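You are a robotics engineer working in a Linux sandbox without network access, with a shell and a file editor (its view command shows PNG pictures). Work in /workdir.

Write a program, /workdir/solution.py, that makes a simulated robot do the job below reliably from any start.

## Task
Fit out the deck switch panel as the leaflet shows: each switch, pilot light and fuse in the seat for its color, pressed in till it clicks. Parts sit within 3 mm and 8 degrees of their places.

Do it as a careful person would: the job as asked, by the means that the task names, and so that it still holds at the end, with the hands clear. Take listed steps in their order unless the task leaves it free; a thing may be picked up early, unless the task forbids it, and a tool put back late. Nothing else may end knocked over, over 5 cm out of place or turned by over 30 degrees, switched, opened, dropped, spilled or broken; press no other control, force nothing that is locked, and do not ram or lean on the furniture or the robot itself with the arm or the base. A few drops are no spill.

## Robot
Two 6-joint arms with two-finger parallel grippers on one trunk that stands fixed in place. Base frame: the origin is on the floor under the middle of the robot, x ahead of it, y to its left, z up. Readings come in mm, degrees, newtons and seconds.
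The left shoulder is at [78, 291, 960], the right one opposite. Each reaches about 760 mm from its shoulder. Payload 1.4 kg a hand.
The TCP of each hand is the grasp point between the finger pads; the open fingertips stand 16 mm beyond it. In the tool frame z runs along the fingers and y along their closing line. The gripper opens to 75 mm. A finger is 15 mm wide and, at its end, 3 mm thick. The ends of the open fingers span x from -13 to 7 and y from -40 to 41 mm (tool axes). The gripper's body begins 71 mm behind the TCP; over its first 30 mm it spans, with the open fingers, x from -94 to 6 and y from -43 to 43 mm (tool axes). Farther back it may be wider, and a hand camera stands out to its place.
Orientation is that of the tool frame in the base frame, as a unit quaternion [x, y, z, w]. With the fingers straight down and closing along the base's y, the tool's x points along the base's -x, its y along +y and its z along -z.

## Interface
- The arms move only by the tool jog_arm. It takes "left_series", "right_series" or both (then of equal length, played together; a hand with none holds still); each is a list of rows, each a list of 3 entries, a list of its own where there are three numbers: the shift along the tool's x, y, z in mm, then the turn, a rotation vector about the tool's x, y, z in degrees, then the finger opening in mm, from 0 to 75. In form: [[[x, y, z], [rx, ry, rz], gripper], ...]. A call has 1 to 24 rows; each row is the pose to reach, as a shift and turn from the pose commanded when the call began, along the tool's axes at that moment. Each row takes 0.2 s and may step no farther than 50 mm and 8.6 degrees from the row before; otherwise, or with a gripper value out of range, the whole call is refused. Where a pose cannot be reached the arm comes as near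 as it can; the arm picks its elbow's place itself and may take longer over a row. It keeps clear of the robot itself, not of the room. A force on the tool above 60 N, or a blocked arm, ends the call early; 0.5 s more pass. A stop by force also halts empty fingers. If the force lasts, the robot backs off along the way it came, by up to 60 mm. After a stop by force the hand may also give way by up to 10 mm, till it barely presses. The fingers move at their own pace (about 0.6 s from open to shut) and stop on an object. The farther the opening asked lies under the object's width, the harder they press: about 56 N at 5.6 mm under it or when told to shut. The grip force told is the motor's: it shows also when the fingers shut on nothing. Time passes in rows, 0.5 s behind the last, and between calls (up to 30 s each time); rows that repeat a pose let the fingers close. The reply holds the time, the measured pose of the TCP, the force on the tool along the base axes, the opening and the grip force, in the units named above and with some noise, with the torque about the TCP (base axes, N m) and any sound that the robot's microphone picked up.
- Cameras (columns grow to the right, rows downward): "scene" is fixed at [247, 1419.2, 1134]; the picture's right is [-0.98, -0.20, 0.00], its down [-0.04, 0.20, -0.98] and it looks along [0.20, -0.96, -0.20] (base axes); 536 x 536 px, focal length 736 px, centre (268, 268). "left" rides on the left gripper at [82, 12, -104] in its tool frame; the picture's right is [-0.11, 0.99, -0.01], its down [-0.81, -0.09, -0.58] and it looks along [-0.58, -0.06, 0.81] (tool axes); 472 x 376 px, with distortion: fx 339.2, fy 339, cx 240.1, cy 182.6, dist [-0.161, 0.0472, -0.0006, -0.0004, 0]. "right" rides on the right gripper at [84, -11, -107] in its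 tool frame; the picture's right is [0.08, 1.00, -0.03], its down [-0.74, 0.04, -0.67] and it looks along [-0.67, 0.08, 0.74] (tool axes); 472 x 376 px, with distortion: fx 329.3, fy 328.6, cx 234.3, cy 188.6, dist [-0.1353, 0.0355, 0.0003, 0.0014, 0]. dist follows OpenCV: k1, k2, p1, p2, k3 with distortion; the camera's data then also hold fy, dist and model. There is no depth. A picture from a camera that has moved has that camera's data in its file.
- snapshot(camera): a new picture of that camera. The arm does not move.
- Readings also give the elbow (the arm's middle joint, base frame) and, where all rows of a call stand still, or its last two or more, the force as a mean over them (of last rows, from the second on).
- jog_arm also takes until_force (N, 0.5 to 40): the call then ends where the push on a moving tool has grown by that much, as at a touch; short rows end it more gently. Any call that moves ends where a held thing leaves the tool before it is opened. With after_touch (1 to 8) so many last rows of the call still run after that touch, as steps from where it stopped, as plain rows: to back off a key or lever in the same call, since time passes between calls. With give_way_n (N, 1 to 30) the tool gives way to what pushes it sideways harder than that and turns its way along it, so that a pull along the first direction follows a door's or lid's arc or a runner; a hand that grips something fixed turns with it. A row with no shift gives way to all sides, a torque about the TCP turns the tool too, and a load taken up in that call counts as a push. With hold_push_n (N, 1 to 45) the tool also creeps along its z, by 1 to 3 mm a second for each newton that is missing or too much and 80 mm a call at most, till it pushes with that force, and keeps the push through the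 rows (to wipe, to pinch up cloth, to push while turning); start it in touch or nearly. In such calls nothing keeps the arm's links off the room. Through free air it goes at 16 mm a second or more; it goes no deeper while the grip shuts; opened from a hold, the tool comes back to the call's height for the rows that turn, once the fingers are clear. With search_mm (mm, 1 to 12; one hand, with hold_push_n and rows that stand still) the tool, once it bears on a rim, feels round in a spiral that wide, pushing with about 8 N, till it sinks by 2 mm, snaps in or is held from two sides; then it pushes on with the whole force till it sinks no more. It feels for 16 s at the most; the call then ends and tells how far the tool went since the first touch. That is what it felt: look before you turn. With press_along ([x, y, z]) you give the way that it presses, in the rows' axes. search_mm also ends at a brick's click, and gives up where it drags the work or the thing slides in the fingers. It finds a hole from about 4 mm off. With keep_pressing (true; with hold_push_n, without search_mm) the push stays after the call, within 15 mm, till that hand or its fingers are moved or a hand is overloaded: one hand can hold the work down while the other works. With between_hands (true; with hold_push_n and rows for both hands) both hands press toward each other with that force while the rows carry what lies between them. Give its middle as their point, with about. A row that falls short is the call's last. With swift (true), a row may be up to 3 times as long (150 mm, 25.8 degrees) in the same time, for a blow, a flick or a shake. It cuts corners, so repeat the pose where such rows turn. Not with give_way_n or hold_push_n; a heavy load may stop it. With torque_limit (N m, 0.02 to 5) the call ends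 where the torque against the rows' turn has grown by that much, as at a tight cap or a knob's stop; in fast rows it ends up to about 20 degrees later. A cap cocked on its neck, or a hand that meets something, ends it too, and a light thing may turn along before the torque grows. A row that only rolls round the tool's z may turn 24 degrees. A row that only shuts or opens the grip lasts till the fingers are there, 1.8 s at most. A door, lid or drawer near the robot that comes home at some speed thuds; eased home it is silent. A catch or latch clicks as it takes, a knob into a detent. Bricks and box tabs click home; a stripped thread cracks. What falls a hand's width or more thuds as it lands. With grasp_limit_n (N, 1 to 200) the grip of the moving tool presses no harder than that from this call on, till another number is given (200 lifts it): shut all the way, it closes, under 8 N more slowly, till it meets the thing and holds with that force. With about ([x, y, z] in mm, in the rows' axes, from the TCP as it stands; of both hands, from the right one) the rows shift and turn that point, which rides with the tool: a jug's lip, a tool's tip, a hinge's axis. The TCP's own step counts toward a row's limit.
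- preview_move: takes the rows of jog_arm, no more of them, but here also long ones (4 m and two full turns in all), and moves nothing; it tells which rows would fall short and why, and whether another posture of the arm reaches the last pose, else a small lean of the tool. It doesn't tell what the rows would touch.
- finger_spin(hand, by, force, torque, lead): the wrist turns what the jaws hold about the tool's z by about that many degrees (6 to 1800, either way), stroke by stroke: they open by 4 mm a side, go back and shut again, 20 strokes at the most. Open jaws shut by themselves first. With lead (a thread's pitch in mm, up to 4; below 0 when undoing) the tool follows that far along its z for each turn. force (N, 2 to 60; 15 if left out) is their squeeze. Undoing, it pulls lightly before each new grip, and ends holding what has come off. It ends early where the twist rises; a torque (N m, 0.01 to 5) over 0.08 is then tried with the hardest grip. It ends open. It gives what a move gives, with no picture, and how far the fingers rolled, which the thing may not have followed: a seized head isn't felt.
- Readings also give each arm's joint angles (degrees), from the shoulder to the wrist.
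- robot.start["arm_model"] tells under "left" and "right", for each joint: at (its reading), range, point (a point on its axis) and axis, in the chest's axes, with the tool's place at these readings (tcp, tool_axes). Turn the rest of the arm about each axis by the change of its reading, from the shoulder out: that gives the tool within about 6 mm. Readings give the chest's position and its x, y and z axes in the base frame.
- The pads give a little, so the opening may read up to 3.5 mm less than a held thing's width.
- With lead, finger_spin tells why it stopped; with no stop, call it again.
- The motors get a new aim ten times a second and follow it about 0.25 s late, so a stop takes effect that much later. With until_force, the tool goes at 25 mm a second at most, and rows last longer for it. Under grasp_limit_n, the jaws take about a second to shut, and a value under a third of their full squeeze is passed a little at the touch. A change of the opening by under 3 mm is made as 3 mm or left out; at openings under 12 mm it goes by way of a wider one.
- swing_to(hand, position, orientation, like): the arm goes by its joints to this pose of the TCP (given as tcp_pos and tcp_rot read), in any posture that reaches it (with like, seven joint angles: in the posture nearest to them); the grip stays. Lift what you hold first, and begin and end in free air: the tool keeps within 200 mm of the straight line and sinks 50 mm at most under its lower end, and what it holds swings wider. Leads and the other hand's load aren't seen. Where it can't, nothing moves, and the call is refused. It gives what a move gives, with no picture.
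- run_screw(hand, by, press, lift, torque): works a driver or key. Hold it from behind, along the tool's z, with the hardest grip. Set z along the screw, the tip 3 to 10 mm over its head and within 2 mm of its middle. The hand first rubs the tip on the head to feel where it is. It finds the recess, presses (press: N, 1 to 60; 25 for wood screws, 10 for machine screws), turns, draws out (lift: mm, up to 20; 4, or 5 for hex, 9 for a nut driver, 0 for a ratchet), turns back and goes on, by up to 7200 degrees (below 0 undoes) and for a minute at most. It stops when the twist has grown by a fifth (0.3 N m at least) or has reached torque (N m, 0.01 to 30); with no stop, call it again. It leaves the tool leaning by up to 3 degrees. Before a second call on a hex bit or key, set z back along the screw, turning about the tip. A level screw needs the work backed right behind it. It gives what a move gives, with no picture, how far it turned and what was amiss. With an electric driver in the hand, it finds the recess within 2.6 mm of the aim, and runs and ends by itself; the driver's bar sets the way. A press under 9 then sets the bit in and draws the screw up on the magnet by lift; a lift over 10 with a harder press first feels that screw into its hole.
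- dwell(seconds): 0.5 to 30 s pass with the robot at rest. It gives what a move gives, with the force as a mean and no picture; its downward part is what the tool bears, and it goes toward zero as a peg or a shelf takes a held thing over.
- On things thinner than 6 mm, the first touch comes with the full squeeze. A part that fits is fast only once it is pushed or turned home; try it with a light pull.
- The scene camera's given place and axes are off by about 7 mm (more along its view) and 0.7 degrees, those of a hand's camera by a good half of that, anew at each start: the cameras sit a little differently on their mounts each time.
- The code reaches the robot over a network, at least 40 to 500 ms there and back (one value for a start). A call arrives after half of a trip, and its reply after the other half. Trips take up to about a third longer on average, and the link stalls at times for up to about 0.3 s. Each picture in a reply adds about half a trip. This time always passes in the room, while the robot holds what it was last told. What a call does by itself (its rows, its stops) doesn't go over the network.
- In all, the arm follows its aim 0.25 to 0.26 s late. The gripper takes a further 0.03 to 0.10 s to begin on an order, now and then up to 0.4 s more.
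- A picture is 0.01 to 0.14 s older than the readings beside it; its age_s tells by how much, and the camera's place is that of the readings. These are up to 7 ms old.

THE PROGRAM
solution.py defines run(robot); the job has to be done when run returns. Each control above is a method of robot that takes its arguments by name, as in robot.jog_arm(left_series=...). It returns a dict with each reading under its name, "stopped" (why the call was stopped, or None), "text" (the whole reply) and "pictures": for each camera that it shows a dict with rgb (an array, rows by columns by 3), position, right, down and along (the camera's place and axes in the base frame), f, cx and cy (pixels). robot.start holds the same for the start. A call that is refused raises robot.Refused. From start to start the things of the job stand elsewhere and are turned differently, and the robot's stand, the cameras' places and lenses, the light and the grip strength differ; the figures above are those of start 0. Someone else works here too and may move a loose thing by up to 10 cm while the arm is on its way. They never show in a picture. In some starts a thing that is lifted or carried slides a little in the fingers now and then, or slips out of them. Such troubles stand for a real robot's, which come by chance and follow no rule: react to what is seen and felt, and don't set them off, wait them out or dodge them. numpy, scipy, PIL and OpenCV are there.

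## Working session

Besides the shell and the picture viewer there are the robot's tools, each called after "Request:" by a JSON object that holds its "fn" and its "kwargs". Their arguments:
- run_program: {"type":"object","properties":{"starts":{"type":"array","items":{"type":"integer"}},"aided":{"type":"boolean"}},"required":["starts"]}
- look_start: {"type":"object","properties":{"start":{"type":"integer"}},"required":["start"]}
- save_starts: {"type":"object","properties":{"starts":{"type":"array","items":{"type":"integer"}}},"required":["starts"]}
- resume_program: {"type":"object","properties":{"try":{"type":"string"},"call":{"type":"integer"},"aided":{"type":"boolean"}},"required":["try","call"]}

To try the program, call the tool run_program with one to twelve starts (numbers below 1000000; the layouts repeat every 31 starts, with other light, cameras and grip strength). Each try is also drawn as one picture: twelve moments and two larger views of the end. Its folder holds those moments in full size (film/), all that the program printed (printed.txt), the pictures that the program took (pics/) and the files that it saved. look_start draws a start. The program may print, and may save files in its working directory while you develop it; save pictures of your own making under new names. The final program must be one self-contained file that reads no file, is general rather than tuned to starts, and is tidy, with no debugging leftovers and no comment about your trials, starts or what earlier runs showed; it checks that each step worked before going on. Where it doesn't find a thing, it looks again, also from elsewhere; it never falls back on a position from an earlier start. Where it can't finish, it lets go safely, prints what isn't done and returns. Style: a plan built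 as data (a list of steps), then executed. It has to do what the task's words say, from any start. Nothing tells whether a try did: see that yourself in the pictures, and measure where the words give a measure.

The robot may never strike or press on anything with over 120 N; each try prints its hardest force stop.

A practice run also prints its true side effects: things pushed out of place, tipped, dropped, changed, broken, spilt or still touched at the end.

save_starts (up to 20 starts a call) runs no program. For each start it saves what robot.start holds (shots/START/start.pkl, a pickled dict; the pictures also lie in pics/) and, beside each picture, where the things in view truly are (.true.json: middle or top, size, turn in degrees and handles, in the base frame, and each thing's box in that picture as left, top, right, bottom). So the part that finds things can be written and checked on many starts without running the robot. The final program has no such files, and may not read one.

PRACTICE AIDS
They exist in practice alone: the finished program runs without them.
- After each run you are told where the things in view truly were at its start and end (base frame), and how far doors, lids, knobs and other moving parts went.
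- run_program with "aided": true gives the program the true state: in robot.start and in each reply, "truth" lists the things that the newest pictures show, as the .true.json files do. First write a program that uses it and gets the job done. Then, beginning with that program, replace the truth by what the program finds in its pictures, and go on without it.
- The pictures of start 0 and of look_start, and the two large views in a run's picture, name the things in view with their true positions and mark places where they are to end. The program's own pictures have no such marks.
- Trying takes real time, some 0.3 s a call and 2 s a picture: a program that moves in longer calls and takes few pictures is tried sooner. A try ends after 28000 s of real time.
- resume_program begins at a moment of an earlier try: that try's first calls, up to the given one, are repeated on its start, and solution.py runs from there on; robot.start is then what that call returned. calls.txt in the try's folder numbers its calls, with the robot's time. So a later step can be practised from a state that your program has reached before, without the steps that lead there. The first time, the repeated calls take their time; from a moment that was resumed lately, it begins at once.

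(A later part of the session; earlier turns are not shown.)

```bash
cd /workdir && cat exp/common.py exp/cal.py exp/ins.py exp/2.py exp/3.py dev.py build.py pics.py mont.py
```

```text
import pickle,time,glob
np.set_printoptions(precision=2,suppress=True,linewidth=200)
class Logged:
    def __init__(s,robot):
        s.r=robot;s.start=robot.start;s.Refused=robot.Refused;s.log=[('start',{},robot.start)]
    def __getattr__(s,name):
        def f(**k):
            r=getattr(s.r,name)(**k);s.log.append((name,k,r))
            ex=[l for l in r['text'].split('\n') if not l.startswith(('t:','left_','right_','chest','stops so far','stopped in')) and 'allow a turn' not in l] if name!='snapshot' else []
            if ex or r.get('stopped'): print('   #%d'%(len(s.log)-1),name,r.get('stopped'),ex)
            return r
        return f
    def save(s): pickle.dump(s.log,open('log.pkl','wb'))
PARK={h:shift(280,400*SIDE[h],950)@pointing(0,0) for h in SIDE}
def tour(hand,panel,count=18):
    P=upright(*panel[:4]);C=[]
    for x,y,z,yaw,lean in itertools.product((-140,-90,-40,10),(-140,-70,0,70,140),(45,80),range(-75,76,25),(0,15,30,45)):
        T=P@shift(x,y,z)@pointing(yaw*DEG,lean*DEG)
        v=unit(moved(inverse(T),P[:3,3])-[82,0,-104])
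        if v@[-.45,0,.893]>.96 and in_reach(hand,T,10,8*DEG): C.append(T)
    Q=np.array([joint_angles(hand,T)[0] for T in C]);Q=(Q-Q.mean(0))/Q.std(0)
    ch=[np.linalg.norm(Q,axis=1).argmin()]
    while len(ch)<count: ch.append(np.linalg.norm(Q[:,None]-Q[ch],axis=2).min(1).argmax())
    return [C[i] for i in ch]
def calibrate_all(arms):
    panel=None;sg=[]
    def add(a,v,f,r=2):
        nonlocal panel
        sg.append(Sighting(a.hand,v,f));m,panel=calibrate(sg,{h:x.model for h,x in arms.items()},panel,r)
        for h in m: arms[h].model=m[h]
    for a in arms.values(): a.swing(a.model.readings_at(PARK[a.hand]))
    for h,a in arms.items():
        c=np.array([555,90.]) if panel is None else panel[:2]
        for i in range(5):
            a.travel(shift(c[0]-(70 if h=='left' else 95)+10*i,c[1]-(0 if h=='left' else 50),900)@pointing((0 if h=='left' else 15)*DEG,15*DEG))
            v=a.look(5);f,n=search_panel(v,782 if panel is None else panel[2]);print('search',n)
            if f is not None: P=v.pose@f.pose;c=P[:2,3]
            if n==6: break
        if panel is None: panel=np.r_[P[:3,3],yaw_of(P),np.linalg.norm(P[:3,0])]
        add(a,v,f)
        for i,T in enumerate(tour(h,panel)):
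            a.travel(T);v=a.look(5 if i<3 else 3);P=upright(*panel[:4])@sized(panel[4])
            f=max((fit_panel(v,P@shift(x,y),(14,10,6,4,2,2)) for x,y in ([(0,0)] if i>3 else itertools.product((-12,0,12),repeat=2))),key=lambda f:f.matched-.5*f.seen)
            if f.share<.75 or f.matched<80: print('bad view',i,f.share,f.seen);continue
            add(a,v,f,2 if i<17 else 4)
        a.travel(shift(400,150*SIDE[h],900)@pointing(0,0));a.travel(PARK[h])
    print('panel',panel,'chi',np.percentile([np.linalg.norm(x.misfit(arms[x.hand].model,panel)) for x in sg],[50,100]))
    return panel
FOOT={'switch':-18.,'light':-14.,'fuse':-12.7}
WIDTH={'switch':25,'light':17,'fuse':29}
LOW={'switch':3.5,'light':3.,'fuse':5.}
def grasp(kind,lean,sc):
    R=pointing(0,lean*DEG);low=min(moved(R,[[5,0,16],[-6,0,16]])[:,2])
    return shift(-moved(R,[-1.5,0,10])[0],0,LOW[kind]*sc-low)@R
def load(robot,run):
    panel,st,truth=pickle.load(open(f'/workdir/runs/{run}/state.pkl','rb'))
    arms={h:Arm(robot,h) for h in SIDE}
    for h,a in arms.items(): a.model=HandModel(h,st[h][0]);a.aim=st[h][1]
    return arms,panel,truth
def aimq(a): return joint_angles(a.hand,a.aim)[0]
def setgrip(a,g,n=5,**k): a.grip=g;a.jog([aimq(a)]*n,**k)
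def tell(a,G,S,tag):
    g=gap(S,a.tool@inverse(G));print(tag,g[:3],g[3:]/DEG,'F',a.force,'w',a.opening,a.reply[a.hand+'_finger_force'],'#',len(a.robot.log)-1)
def pick(a,kind,X,G,sc):
    T=X@G;a.grip=WIDTH[kind]*sc+14
    a.travel(shift(z=80)@T);a.travel(shift(z=25)@T);a.look();a.glide(shift(z=1)@T);a.home_in(T,np.array([0,0,10.]),(.8,.8,1.5));tell(a,G,X,'at part');a.look()
    setgrip(a,0);tell(a,G,X,'shut');a.look();G2=inverse(X)@a.tool;G2=shift(G2[0,3],0,G2[2,3])@pointing(0,np.arctan2(G2[0,2],-G2[2,2]))
    a.glide(shift(z=25)@T);tell(a,G,X,'lifted');a.look();a.travel(shift(z=85)@T);a.look();return G2
def hover(a,kind,S,G,sc,off=(0,0)):
    T=shift(*off)@S@G;d=-FOOT[kind]*sc
    a.travel(shift(z=d+25)@T);a.look();a.glide(shift(z=d+5)@T);a.home_in(shift(z=d+3)@T,moved(inverse(G),[0,0,-d]),(.5,1.2,1.5));tell(a,G,S,'hover');a.look()
def push(a,pose,F):
    q=a.model.readings_at(pose[0]);J=jacobian(a.hand,q);r=pose[0][:3,:3]@pose[1];f=np.array([0,0,-F])
    g=q+J.T@np.r_[f,np.cross(r,f)]/STIFFNESS;s=aimq(a)
    a.jog(list(np.linspace(s,g,max(3,int(np.abs(g-s).max()/DEG/1.5)))[1:])+[g,g])
import pickle,time,glob
np.set_printoptions(precision=2,suppress=True,linewidth=200)
class Logged:
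    def __init__(s,robot):
        s.r=robot;s.start=robot.start;s.Refused=robot.Refused;s.log=[('start',{},robot.start)]
    def __getattr__(s,name):
        def f(**k):
            r=getattr(s.r,name)(**k);s.log.append((name,k,r))
            ex=[l for l in r['text'].split('\n') if not l.startswith(('t:','left_','right_','chest','stops so far','stopped in')) and 'allow a turn' not in l] if name!='snapshot' else []
            if ex or r.get('stopped'): print('   #%d'%(len(s.log)-1),name,r.get('stopped'),ex)
            return r
        return f
    def save(s): pickle.dump(s.log,open('log.pkl','wb'))
PARK={h:shift(280,400*SIDE[h],950)@pointing(0,0) for h in SIDE}
def tour(hand,panel,count=18):
    P=upright(*panel[:4]);C=[]
    for x,y,z,yaw,lean in itertools.product((-140,-90,-40,10),(-140,-70,0,70,140),(45,80),range(-75,76,25),(0,15,30,45)):
        T=P@shift(x,y,z)@pointing(yaw*DEG,lean*DEG)
        v=unit(moved(inverse(T),P[:3,3])-[82,0,-104])
        if v@[-.45,0,.893]>.96 and in_reach(hand,T,10,8*DEG): C.append(T)
    Q=np.array([joint_angles(hand,T)[0] for T in C]);Q=(Q-Q.mean(0))/Q.std(0)
    ch=[np.linalg.norm(Q,axis=1).argmin()]
    while len(ch)<count: ch.append(np.linalg.norm(Q[:,None]-Q[ch],axis=2).min(1).argmax())
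    return [C[i] for i in ch]
def calibrate_all(arms):
    panel=None;sg=[]
    def add(a,v,f,r=2):
        nonlocal panel
        sg.append(Sighting(a.hand,v,f));m,panel=calibrate(sg,{h:x.model for h,x in arms.items()},panel,r)
        for h in m: arms[h].model=m[h]
    for a in arms.values(): a.swing(a.model.readings_at(PARK[a.hand]))
    for h,a in arms.items():
        c=np.array([555,90.]) if panel is None else panel[:2]
        for i in range(5):
            a.travel(shift(c[0]-(70 if h=='left' else 95)+10*i,c[1]-(0 if h=='left' else 50),900)@pointing((0 if h=='left' else 15)*DEG,15*DEG))
            v=a.look(5);f,n=search_panel(v,782 if panel is None else panel[2]);print('search',n)
            if f is not None: P=v.pose@f.pose;c=P[:2,3]
            if n==6: break
        if panel is None: panel=np.r_[P[:3,3],yaw_of(P),np.linalg.norm(P[:3,0])]
        add(a,v,f)
        for i,T in enumerate(tour(h,panel)):
            a.travel(T);v=a.look(5 if i<3 else 3);P=upright(*panel[:4])@sized(panel[4])
            f=max((fit_panel(v,P@shift(x,y),(14,10,6,4,2,2)) for x,y in ([(0,0)] if i>3 else itertools.product((-12,0,12),repeat=2))),key=lambda f:f.matched-.5*f.seen)
            if f.share<.75 or f.matched<80: print('bad view',i,f.share,f.seen);continue
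            add(a,v,f,2 if i<17 else 4)
        a.travel(shift(400,150*SIDE[h],900)@pointing(0,0));a.travel(PARK[h])
    print('panel',panel,'chi',np.percentile([np.linalg.norm(x.misfit(arms[x.hand].model,panel)) for x in sg],[50,100]))
    return panel
def run(robot):
    robot=Logged(robot)
    try:
        arms={h:Arm(robot,h) for h in SIDE};panel=calibrate_all(arms);P=upright(*panel[:4])
        a=arms['left']
        for p,yaw,lean in (((330,200,930),0,0),((330,400,930),0,0),((470,450,900),0,10),((470,330,900),0,10),((480,230,880),0,25),((*(panel[:2]+[-50,70]),850),0,18),((*(panel[:2]+[-50,0]),850),0,18)):
            a.travel(shift(*p)@pointing(yaw*DEG,lean*DEG));a.look()
        a.travel(shift(400,150,900)@pointing(0,0));a.travel(PARK['left']);a=arms['right']
        for p,yaw,lean in (((380,-300,920),0,0),((380,-200,920),0,0),((490,-200,890),0,8),((490,-300,890),0,8)):
            a.travel(shift(*p)@pointing(yaw*DEG,lean*DEG));a.look()
        a.travel(PARK['right'])
        pickle.dump((panel,{h:(a.model.values,a.aim) for h,a in arms.items()},robot.start.get('truth')),open('state.pkl','wb'))
        print('calls',len(robot.log)-1)
    finally:
        robot.save()
import pickle,time,glob
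np.set_printoptions(precision=2,suppress=True,linewidth=200)
class Logged:
    def __init__(s,robot):
        s.r=robot;s.start=robot.start;s.Refused=robot.Refused;s.log=[('start',{},robot.start)]
    def __getattr__(s,name):
        def f(**k):
            r=getattr(s.r,name)(**k);s.log.append((name,k,r))
            ex=[l for l in r['text'].split('\n') if not l.startswith(('t:','left_','right_','chest')) and 'allow a turn' not in l] if name!='snapshot' else []
            if ex or r.get('stopped'): print('   #%d'%(len(s.log)-1),name,r.get('stopped'),ex)
            return r
        return f
    def save(s): pickle.dump(s.log,open('log.pkl','wb'))
PARK={h:shift(280,400*SIDE[h],950)@pointing(0,0) for h in SIDE}
def tour(hand,panel,count=12):
    P=upright(*panel[:4]);C=[]
    for x,y,z,yaw,lean in itertools.product((-140,-90,-40,10),(-140,-70,0,70,140),(55,90),range(-75,76,25),(0,15,30,45)):
        T=P@shift(x,y,z)@pointing(yaw*DEG,lean*DEG)
        v=unit(moved(inverse(T),P[:3,3])-[82,0,-104])
        if v@[-.45,0,.893]>.96 and in_reach(hand,T,10,8*DEG): C.append(T)
    Q=np.array([joint_angles(hand,T)[0] for T in C]);Q=(Q-Q.mean(0))/Q.std(0)
    ch=[np.linalg.norm(Q,axis=1).argmin()]
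    while len(ch)<count: ch.append(np.linalg.norm(Q[:,None]-Q[ch],axis=2).min(1).argmax())
    return [C[i] for i in ch]
def calibrate_all(arms):
    panel=None;sg=[]
    def add(a,v,f,r=2):
        nonlocal panel
        sg.append(Sighting(a.hand,v,f));m,panel=calibrate(sg,{h:x.model for h,x in arms.items()},panel,r)
        for h in m: arms[h].model=m[h]
    for a in arms.values(): a.swing(a.readings_at(PARK[a.hand]))
    for h,a in arms.items():
        c=np.array([555,90.]) if panel is None else panel[:2]
        for i in range(5):
            a.travel(shift(c[0]-(70 if h=='left' else 95)+10*i,c[1]-(0 if h=='left' else 50),900)@pointing((0 if h=='left' else 15)*DEG,15*DEG))
            v=a.look(5);f,n=search_panel(v,782 if panel is None else panel[2]);print('search',n)
            if f is not None: P=v.pose@f.pose;c=P[:2,3]
            if n==6: break
        if panel is None: panel=np.r_[P[:3,3],yaw_of(P),np.linalg.norm(P[:3,0])]
        add(a,v,f)
        for i,T in enumerate(tour(h,panel)):
            a.travel(T);v=a.look(5 if i<3 else 3);P=upright(*panel[:4])@sized(panel[4])
            f=max((fit_panel(v,P@shift(x,y),(14,10,6,4,2,2)) for x,y in ([(0,0)] if i>3 else itertools.product((-12,0,12),repeat=2))),key=lambda f:f.matched-.5*f.seen)
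            if f.share<.75 or f.matched<80: print('bad view',i,f.share,f.seen);continue
            add(a,v,f,2 if i<11 else 4)
        a.travel(shift(400,150*SIDE[h],900)@pointing(0,0));a.travel(PARK[h])
    print('panel',panel,'chi',np.percentile([np.linalg.norm(x.misfit(arms[x.hand].model,panel)) for x in sg],[50,100]))
    return panel
FOOT={'switch':-18.,'light':-14.,'fuse':-12.7}
WIDTH={'switch':25,'light':17,'fuse':29}
LOW={'switch':3.5,'light':3.,'fuse':5.}
def grasp(kind,lean,sc):
    R=pointing(0,lean*DEG);low=min(moved(R,[[5,0,16],[-6,0,16]])[:,2])
    return shift(-moved(R,[-1.5,0,10])[0],0,LOW[kind]*sc-low)@R
def load(robot,run):
    panel,st,truth=pickle.load(open(f'/workdir/runs/{run}/state.pkl','rb'))
    arms={h:Arm(robot,h) for h in SIDE}
    for h,a in arms.items(): a.model=HandModel(h,st[h][0]);a.aim=st[h][1]
    return arms,panel,truth
def aimq(a): return joint_angles(a.hand,a.aim)[0]
def setgrip(a,g,n=5,**k): a.grip=g;a.jog([aimq(a)]*n,**k)
def tell(a,G,S,tag):
    g=gap(S,a.tool@inverse(G));print(tag,g[:3],g[3:]/DEG,'F',a.force,'w',a.opening,a.reply[a.hand+'_finger_force'],'#',len(a.robot.log)-1)
def pick(a,kind,X,G,sc):
    T=X@G;a.grip=WIDTH[kind]*sc+14
    a.travel(shift(z=80)@T);a.travel(shift(z=25)@T);a.look();a.glide(shift(z=1)@T);a.home_in(T,np.array([0,0,10.]),(.8,.8,1.5));tell(a,G,X,'at part');a.look()
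    setgrip(a,0);tell(a,G,X,'shut');a.look();G2=inverse(X)@a.tool;G2=shift(G2[0,3],0,G2[2,3])@pointing(0,np.arctan2(G2[0,2],-G2[2,2]))
    a.glide(shift(z=25)@T);tell(a,G,X,'lifted');a.look();a.travel(shift(z=85)@T);a.look();return G2
def hover(a,kind,S,G,sc,off=(0,0)):
    T=shift(*off)@S@G;d=-FOOT[kind]*sc
    a.travel(shift(z=d+25)@T);a.look();a.glide(shift(z=d+5)@T);a.home_in(shift(z=d+3)@T,moved(inverse(G),[0,0,-d]),(.5,1.2,1.5));tell(a,G,S,'hover');a.look()
def push(a,pose,F):
    q=a.readings_at(pose[0]);J=jacobian(a.hand,q);r=pose[0][:3,:3]@pose[1];f=np.array([0,0,-F])
    g=q+J.T@np.r_[f,np.cross(r,f)]/STIFFNESS;s=aimq(a)
    a.jog(list(np.linspace(s,g,max(3,int(np.abs(g-s).max()/DEG/1.5)))[1:])+[g,g])
def run(robot):
    robot=Logged(robot)
    try:
        arms,panel,truth=load(robot,'008_start5');sc=panel[4];P=upright(*panel[:4])
        for h,kind,X,lean,col in(('left','switch',upright(497,363,744.5+18*sc,-25*DEG),15,2),('right','light',upright(432,-238,749+14*sc,10*DEG),25,5),('right','fuse',upright(530,-264,750+12.7*sc,30*DEG),33,5)):
            a=arms[h];G=pick(a,kind,X,grasp(kind,lean,sc),sc)
            S=P@shift(ROW[kind]*sc,COLUMNS[col]*sc,4.9*sc*(kind=='fuse'))@turn(2,25*DEG*(kind=='light'))
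            hover(a,kind,S,G,sc);d=-FOOT[kind]*sc
            for z in (d-4,d-8,2):
                a.glide(shift(z=z)@S@G,2);tell(a,G,S,'down %.0f'%z)
            a.look()
            for F in (4,8,12,16,20,25,30,36,42):
                z=(a.tool@inverse(G))[2,3]-S[2,3]
                push(a,(shift(z=z)@S@G,inverse(G)[:3,3]),F);tell(a,G,S,'push %d'%F)
                if 'click' in a.reply['text'] or a.reply['stopped']: break
            print(a.reply['text'],list(a.reply))
            a.look()
            if a.reply['stopped']: a.aim=a.read_tool
            push(a,(a.tool,inverse(G)[:3,3]),0);tell(a,G,S,'relax');setgrip(a,WIDTH[kind]*sc+10);a.glide(shift(z=45)@a.tool,8);a.look()
            a.travel(shift(460,60*SIDE[h],880)@pointing(0,10*DEG));a.look();print([t for t in robot.log[-1][2]['truth'] if t['centre'][2]>770]);a.travel(PARK[h])
    finally:
        robot.save()
import glob,pickle,sys,time,json
for _f in sorted(glob.glob('/workdir/src/[a-y]_*.py')): exec(compile(open(_f).read(),_f,'exec'))
from mont import mont
np.set_printoptions(precision=2,suppress=True,linewidth=200)
LAY=pickle.load(open('/workdir/layouts.pkl','rb'))
class _R:
    def __init__(s,r): s.start=r
    def snapshot(s,camera): return s.start
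import copy
def shots(run,log='log.pkl'):
    L=pickle.load(open(glob.glob(f'/workdir/runs/{run}*/{log}')[0],'rb'));out=[];A={h:Arm(_R(L[0][2]),h) for h in SIDE}
    for i,(n,k,r) in enumerate(L):
        for h in SIDE:
            if h+'_series' in k or k.get('hand')==h: A[h].note(r)
        if n=='snapshot' and k['camera']!='scene':
            a=copy.copy(A[k['camera']]);a.robot=_R(r);a.i=i;out.append(a)
    return out
def see(a,model=None,margin=2.,cast=1.):
    if model is not None: a.model=model if isinstance(model,HandModel) else HandModel(a.hand,model)
    a.cast=cast;return a.look(margin)
def draw(v,fits,k=2,box=None):
    im=cv2.resize(v.rgb[...,::-1].clip(0,255).astype(np.uint8),None,fx=k,fy=k,interpolation=cv2.INTER_CUBIC)
    for f in fits:
        if not hasattr(f,'debug'): continue
        rows,found,good,miss=f.debug
        for p,g in zip(v.project(moved(f.pose,rows[:,:3])),good):
            cv2.circle(im,tuple((((p+.5)*k-.5)*16).astype(int)),14,(0,255,0) if g else (255,0,255),-1,cv2.LINE_AA,4)
    if box is not None:
        c=np.array(box[:2])*k;im=cv2.getRectSubPix(im,(int(box[2]*k),int(box[3]*k)),(float(int(c[0])),float(int(c[1]))))
    return im[::-1,::-1].copy()
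def trace(run,log='log.pkl',aim=None):
    L=pickle.load(open(f'/workdir/runs/{run}/{log}','rb'));aim=dict(aim or {});out=[]
    for i,(n,k,r) in enumerate(L):
        if n=='swing_to':
            T=shift(*k['position']);T[:3,:3]=Rotation.from_quat(k['orientation']).as_matrix();aim[k['hand']]=T
        if n=='jog_arm':
            h='left' if 'left_series' in k else 'right';row=k[h+'_series'][-1];aim[h]=aim[h]@motion(np.r_[row[0],np.radians(row[1])])
            T=shift(*r[h+'_tcp_pos']);T[:3,:3]=Rotation.from_quat(r[h+'_tcp_rot']).as_matrix()
            out.append((i,h,len(k[h+'_series']),joint_angles(h,aim[h])[0],joint_angles(h,T)[0],T,r))
    return out
import glob,sys
exp=sys.argv[1] if len(sys.argv)>1 else None
final=exp=='final'
files=sorted(glob.glob('/workdir/src/[a-y]_*.py'))
if exp and not final: files.append(exp)
else: files+=glob.glob('/workdir/src/z_*.py')
text=''.join(open(f).read() for f in files)
if final: text=''.join(l for l in text.splitlines(True) if '# DEV' not in l)
open('/workdir/solution.py','w').write(text.rstrip('\n')+'\n')
compile(text,'solution.py','exec')
print(len(text.splitlines()),'lines')
import sys,glob,cv2,numpy as np
from mont import mont
run=glob.glob(f'/workdir/runs/{sys.argv[1]}*')[0];lo,hi=int(sys.argv[2]),int(sys.argv[3]);cols=int(sys.argv[4]) if len(sys.argv)>4 else 4;k=float(sys.argv[5]) if len(sys.argv)>5 else 1
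ims=[]
for f in sorted(glob.glob(run+'/pics/*.png'),key=lambda f:int(f.split('/')[-1].split('_')[0])):
    n=f.split('/')[-1];i=int(n.split('_')[0])
    if lo<=i<=hi:
        im=cv2.imread(f)
        if 'scene' not in n: im=im[::-1,::-1].copy()
        if len(sys.argv)>6: im=im[110:330,120:360].copy()
        im=cv2.resize(im,None,fx=k,fy=k,interpolation=cv2.INTER_CUBIC if k>1 else cv2.INTER_AREA)
        cv2.putText(im,n[:-4],(3,14),0,.5,(0,255,255),1);ims.append(im)
mont(ims,'/workdir/v/a.png',cols);print(len(ims))
import sys,cv2,numpy as np
def mont(files,out,cols,scale=1.0,crop=None,label=True):
    ims=[]
    for f in files:
        im=cv2.imread(f) if isinstance(f,str) else f
        if crop: im=im[crop[1]:crop[3],crop[0]:crop[2]]
        im=cv2.resize(im,None,fx=scale,fy=scale,interpolation=cv2.INTER_CUBIC if scale>1 else cv2.INTER_AREA)
        if label and isinstance(f,str): cv2.putText(im,f[-32:],(3,12),0,0.4,(0,255,255),1)
        ims.append(im)
    H=max(i.shape[0] for i in ims);W=max(i.shape[1] for i in ims)
    rows=(len(ims)+cols-1)//cols
    M=np.zeros((rows*H,cols*W,3),np.uint8)
    for k,i in enumerate(ims):
        M[k//cols*H:k//cols*H+i.shape[0],k%cols*W:k%cols*W+i.shape[1]]=i
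    cv2.imwrite(out,M)
if __name__=='__main__':
    mont(sys.argv[4:],sys.argv[1],int(sys.argv[2]),float(sys.argv[3]))
```

```bash
cd /workdir && sed -n 49,90p exp/4.py; cat t19.py t15.py; ls runs; ls runs/014_start5; cat runs/014_start5/printed.txt | tail -20
```

```text
FOOT={'switch':-18.,'light':-14.,'fuse':-12.7}
WIDTH={'switch':25,'light':17,'fuse':29}
LOW={'switch':3.5,'light':3.,'fuse':5.}
def grasp(kind,lean,sc):
    R=pointing(0,lean*DEG);low=min(moved(R,[[5,0,16],[-6,0,16]])[:,2])
    return shift(-moved(R,[-1.5,0,10])[0],0,LOW[kind]*sc-low)@R
def load(robot,run):
    panel,st,truth=pickle.load(open(f'/workdir/runs/{run}/state.pkl','rb'))
    arms={h:Arm(robot,h) for h in SIDE}
    for h,a in arms.items(): a.model=HandModel(h,st[h][0]);a.aim=st[h][1]
    return arms,panel,truth
def aimq(a): return joint_angles(a.hand,a.aim)[0]
def setgrip(a,g,n=5,**k): a.grip=g;a.jog([aimq(a)]*n,**k)
def tell(a,G,S,tag):
    g=gap(S,a.tool@inverse(G));print(tag,g[:3],g[3:]/DEG,'F',a.force,'w',a.opening,a.reply[a.hand+'_finger_force'],'#',len(a.robot.log)-1)
def pick(a,kind,X,G,sc):
    T=X@G;a.grip=WIDTH[kind]*sc+14
    a.travel(shift(z=80)@T);a.travel(shift(z=25)@T);a.look();a.glide(shift(z=1)@T);a.home_in(T,np.array([0,0,10.]),(.8,.8,1.5));tell(a,G,X,'at part');a.look()
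    setgrip(a,0);tell(a,G,X,'shut');a.look();G2=inverse(X)@a.tool;G2=shift(G2[0,3],0,G2[2,3])@pointing(0,np.arctan2(G2[0,2],-G2[2,2]))
    a.glide(shift(z=25)@T);tell(a,G,X,'lifted');a.look();a.travel(shift(z=85)@T);a.look();return G2
def hover(a,kind,S,G,sc,off=(0,0)):
    T=shift(*off)@S@G;d=-FOOT[kind]*sc
    a.travel(shift(z=d+25)@T);a.look();a.glide(shift(z=d+5)@T);a.home_in(shift(z=d+3)@T,moved(inverse(G),[0,0,-d]),(.5,1.2,1.5));tell(a,G,S,'hover');a.look()
def push(a,pose,F):
    q=a.readings_at(pose[0]);J=jacobian(a.hand,q);r=pose[0][:3,:3]@pose[1];f=np.array([0,0,-F])
    g=q+J.T@np.r_[f,np.cross(r,f)]/STIFFNESS;s=aimq(a)
    a.jog(list(np.linspace(s,g,max(3,int(np.abs(g-s).max()/DEG/1.5)))[1:])+[g,g])
def run(robot):
    robot=Logged(robot)
    try:
        arms,panel,truth=load(robot,'008_start5');P=upright(*panel[:4]);a=arms['left'];a.grip=75
        T=P@shift(-25,10,65)@pointing(-15*DEG,17*DEG);assert in_reach("left",T,12);a.travel(shift(z=40)@T);a.travel(T);q=a.readings_at(T)
        for rep in range(8):
            for sg in (1,-1):
                d=sg*2*DEG*np.array([1,-.5,.5,1,1,1])
                a.jog([q+d/2,q+d,q+d]);a.jog([q+d*x for x in np.linspace(1,-.1,14 if rep<4 else 2)]+[q-.1*d]*2);a.look()
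    finally:
        robot.save()
exec(open('dev.py').read())
ims=[];SG={}
for s in(5,2,8):
    run=f'014_start{s}';panel,st,_=pickle.load(open(f'runs/{run}/state.pkl','rb'));A=shots(run)[:38];m={h:HandModel(h,st[h][0]) for h in SIDE};sg=[]
    for a in A:
        v=see(a,m[a.hand],3);f=fit_panel(v,upright(*panel[:4])@sized(panel[4]),(6,4,2,2))
        if f.matched>60 and f.share>.7: x=Sighting(a.hand,v,f);x.n=f.matched;x.i=a.i;x.share=f.share;sg.append((x,v,f))
        else: print('bad',a.i,f.matched,f.seen);ims.append(draw(v,[f],1))
    m,p=calibrate([x[0] for x in sg],m,panel,4);SG[s]=([x[0] for x in sg],p)
    print(s,p,'H %.1f'%((p[2]-LAY[s]['zt'])/p[4]),np.array([np.linalg.norm(x.misfit(m[x.hand],p)) for x,_,_ in sg]).round(0).astype(int))
    for x,v,f in sg:
        if np.linalg.norm(x.misfit(m[x.hand],p))>7: ims.append(draw(v,[f],1));print('  out',x.i,x.n,x.q/DEG,x.loads)
    for h in SIDE: a=m[h].values;print('    ',a[:11]/DEG,a[11:14],a[14:17]/DEG,a[17:21],a[22:])
mont(ims,'v/a.png',4,.8);pickle.dump(SG,open('sg.pkl','wb'))
exec(open('dev.py').read())
CAL=pickle.load(open('cal.pkl','rb'));OUT=pickle.load(open('parts.pkl','rb'));V={}
for s in(3,5,9,14):
    S=shots(f'006_start{s}')
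    for o in OUT:
        if o[0]==s and o[:3] not in V: V[o[:3]]=hand_view(*[a for hh,a in S if hh==o[1]][o[2]],HandModel(o[1],CAL[s][0][o[1]]),2,o[7])
def mk(kn,p):
    if kn=='switch':
        Lb,Wb,Hb,t,Lr,Wr,Hm,Lt,H,Wf=p
        half=lambda sg:Solid([(sg*x,y,z) for y in(-Wr/2,Wr/2) for x,z in((0,t),(0,Hm),(Lr/2,t),(Lt/2,H-Hb))])
        return Kind(kn,[(block(Lb,Wb,-Hb,0),'black'),(block(36.76,Wf,0,t),'black'),(half(1),'paint'),(half(-1),'paint')],-Hb,H-Hb,0)
    if kn=='fuse': return Kind(kn,[(block(p[0],p[1],0,p[2]),'paint')],-12.5,p[2],0)
    return Kind(kn,[(lathed((p[0],p[1]),(p[2],p[3]),(p[4],14)),'paint'),(lathed((16.8,0),(16.8,p[1])),'plain')],-14,14,0)
def shapefit(kn,p,sig,I,mk=mk):
  p=np.array(p,float);p0=p.copy();sig=np.array(sig)*np.ones(len(p))
  for it in range(4):
    K=mk(kn,p);Ks=[mk(kn,p+e*1e-3) for e in np.eye(len(p))];A=np.diag(sig**-2.);b=A@(p0-p);sh=[];dz=[]
    for v,c,X,sc,sp in I:
        f=fit_part(v,K,c,X,sc,np.diag(sp)**2);sh.append(f.share);dz.append(f.values[2]*sp[2])
        if f.share<.7: continue
        eye=inverse(f.pose)[:3,3];r0=part_outline(K,c,eye)[:,:3];idx=np.linalg.norm(f.points[:,None]-r0,axis=2).argmin(1)
        res=lambda P,pts:((f.pixels-v.project(moved(P,pts)))*f.normals).sum(1)
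        m=res(f.pose,f.points);Jp=[]
        for k in Ks:
            r=part_outline(k,c,eye)[:,:3];j=np.linalg.norm(r0[idx][:,None]-r,axis=2).argmin(1);d=r[j]-r0[idx];d[np.linalg.norm(d,axis=1)>.01]=0
            Jp.append((m-res(f.pose,f.points+d))*1e3)
        Jp=np.array(Jp).T;Jx=np.array([(m-res(f.pose@motion(e*1e-3),f.points))*1e3 for e in np.diag(sp)]).T
        W=inverse(np.eye(len(m))*.25+Jx@Jx.T);m=m+Jx@f.values
        A=A+Jp.T@W@Jp;b=b+Jp.T@W@m
    p=p+np.linalg.solve(A,b)
  print(kn,len(I),p,'+-',np.sqrt(np.diag(inverse(A))),'share %.2f'%np.mean(sh),'dz',np.mean(dz).round(2));return p
if __name__=='__main__':
  for kn,p,sig in(('switch',[32.4,20.5,18.7,2.3,31.2,19.2,10,30.4,32.72,24.84],[2]*8+[.1,.1]),('fuse',[9.08,28.94,21.5],[.3,.02,2]),('light',[14.4,2.5,14,11.5,11.5],1)):
    I=[(V[o[:3]],o[4],inverse(V[o[:3]].pose)@o[5],CAL[o[0]][1][4],[6,6,3,.008,.008,.1 if kn!='light' else .001]) for o in OUT if o[3]==kn]
    shapefit(kn,p,sig,I)
    for s in(3,5,9,14):
        O=[o for o in OUT if o[3]==kn and o[0]==s];d=np.array([o[5][:3,3]-[*o[6],LAY[s]['zt']+18.5*CAL[s][1][4]] for o in O]);print('  ',s,np.median(d,0),d.std(0))
003_start1
004_start1
005_start0
006_start14
006_start3
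006_start5
006_start9
007_start0
007_start3
008_start5
009_start5
010_start5
011_start5
012_start5
013_start5
014_start2
014_start5
014_start8
calls.txt
film
film.png
log.pkl
pics
printed.txt
solution.py
state.pkl
search 6
bad view 8 0.6764705882352942 68
search 6
panel [548.86  56.7  783.14   0.     0.96] chi [ 3.58 35.5 ]
calls 117
```

View /workdir/start0/pics/000_scene.png

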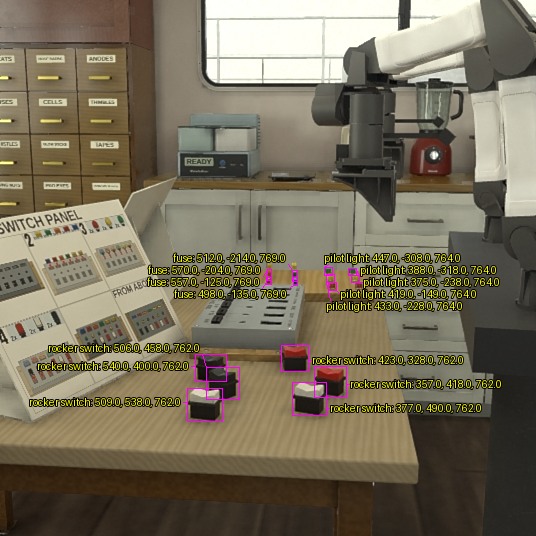

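```bash
cd /workdir && python pics.py 014_start5 39 49 4 0.8; ls runs/014_start5/pics | tail -30
```

```text
4
104_right.json
104_right.png
107_right.json
107_right.png
109_right.json
109_right.png
113_right.json
113_right.png
118_left.json
118_left.png
120_left.json
120_left.png
122_left.json
122_left.png
124_left.json
124_left.png
127_left.json
127_left.png
129_left.json
129_left.png
131_left.json
131_left.png
136_right.json
136_right.png
138_right.json
138_right.png
140_right.json
140_right.png
142_right.json
142_right.png
```

```bash
cd /workdir && python pics.py 014_start5 118 142 4 0.8
```

```text
11
```

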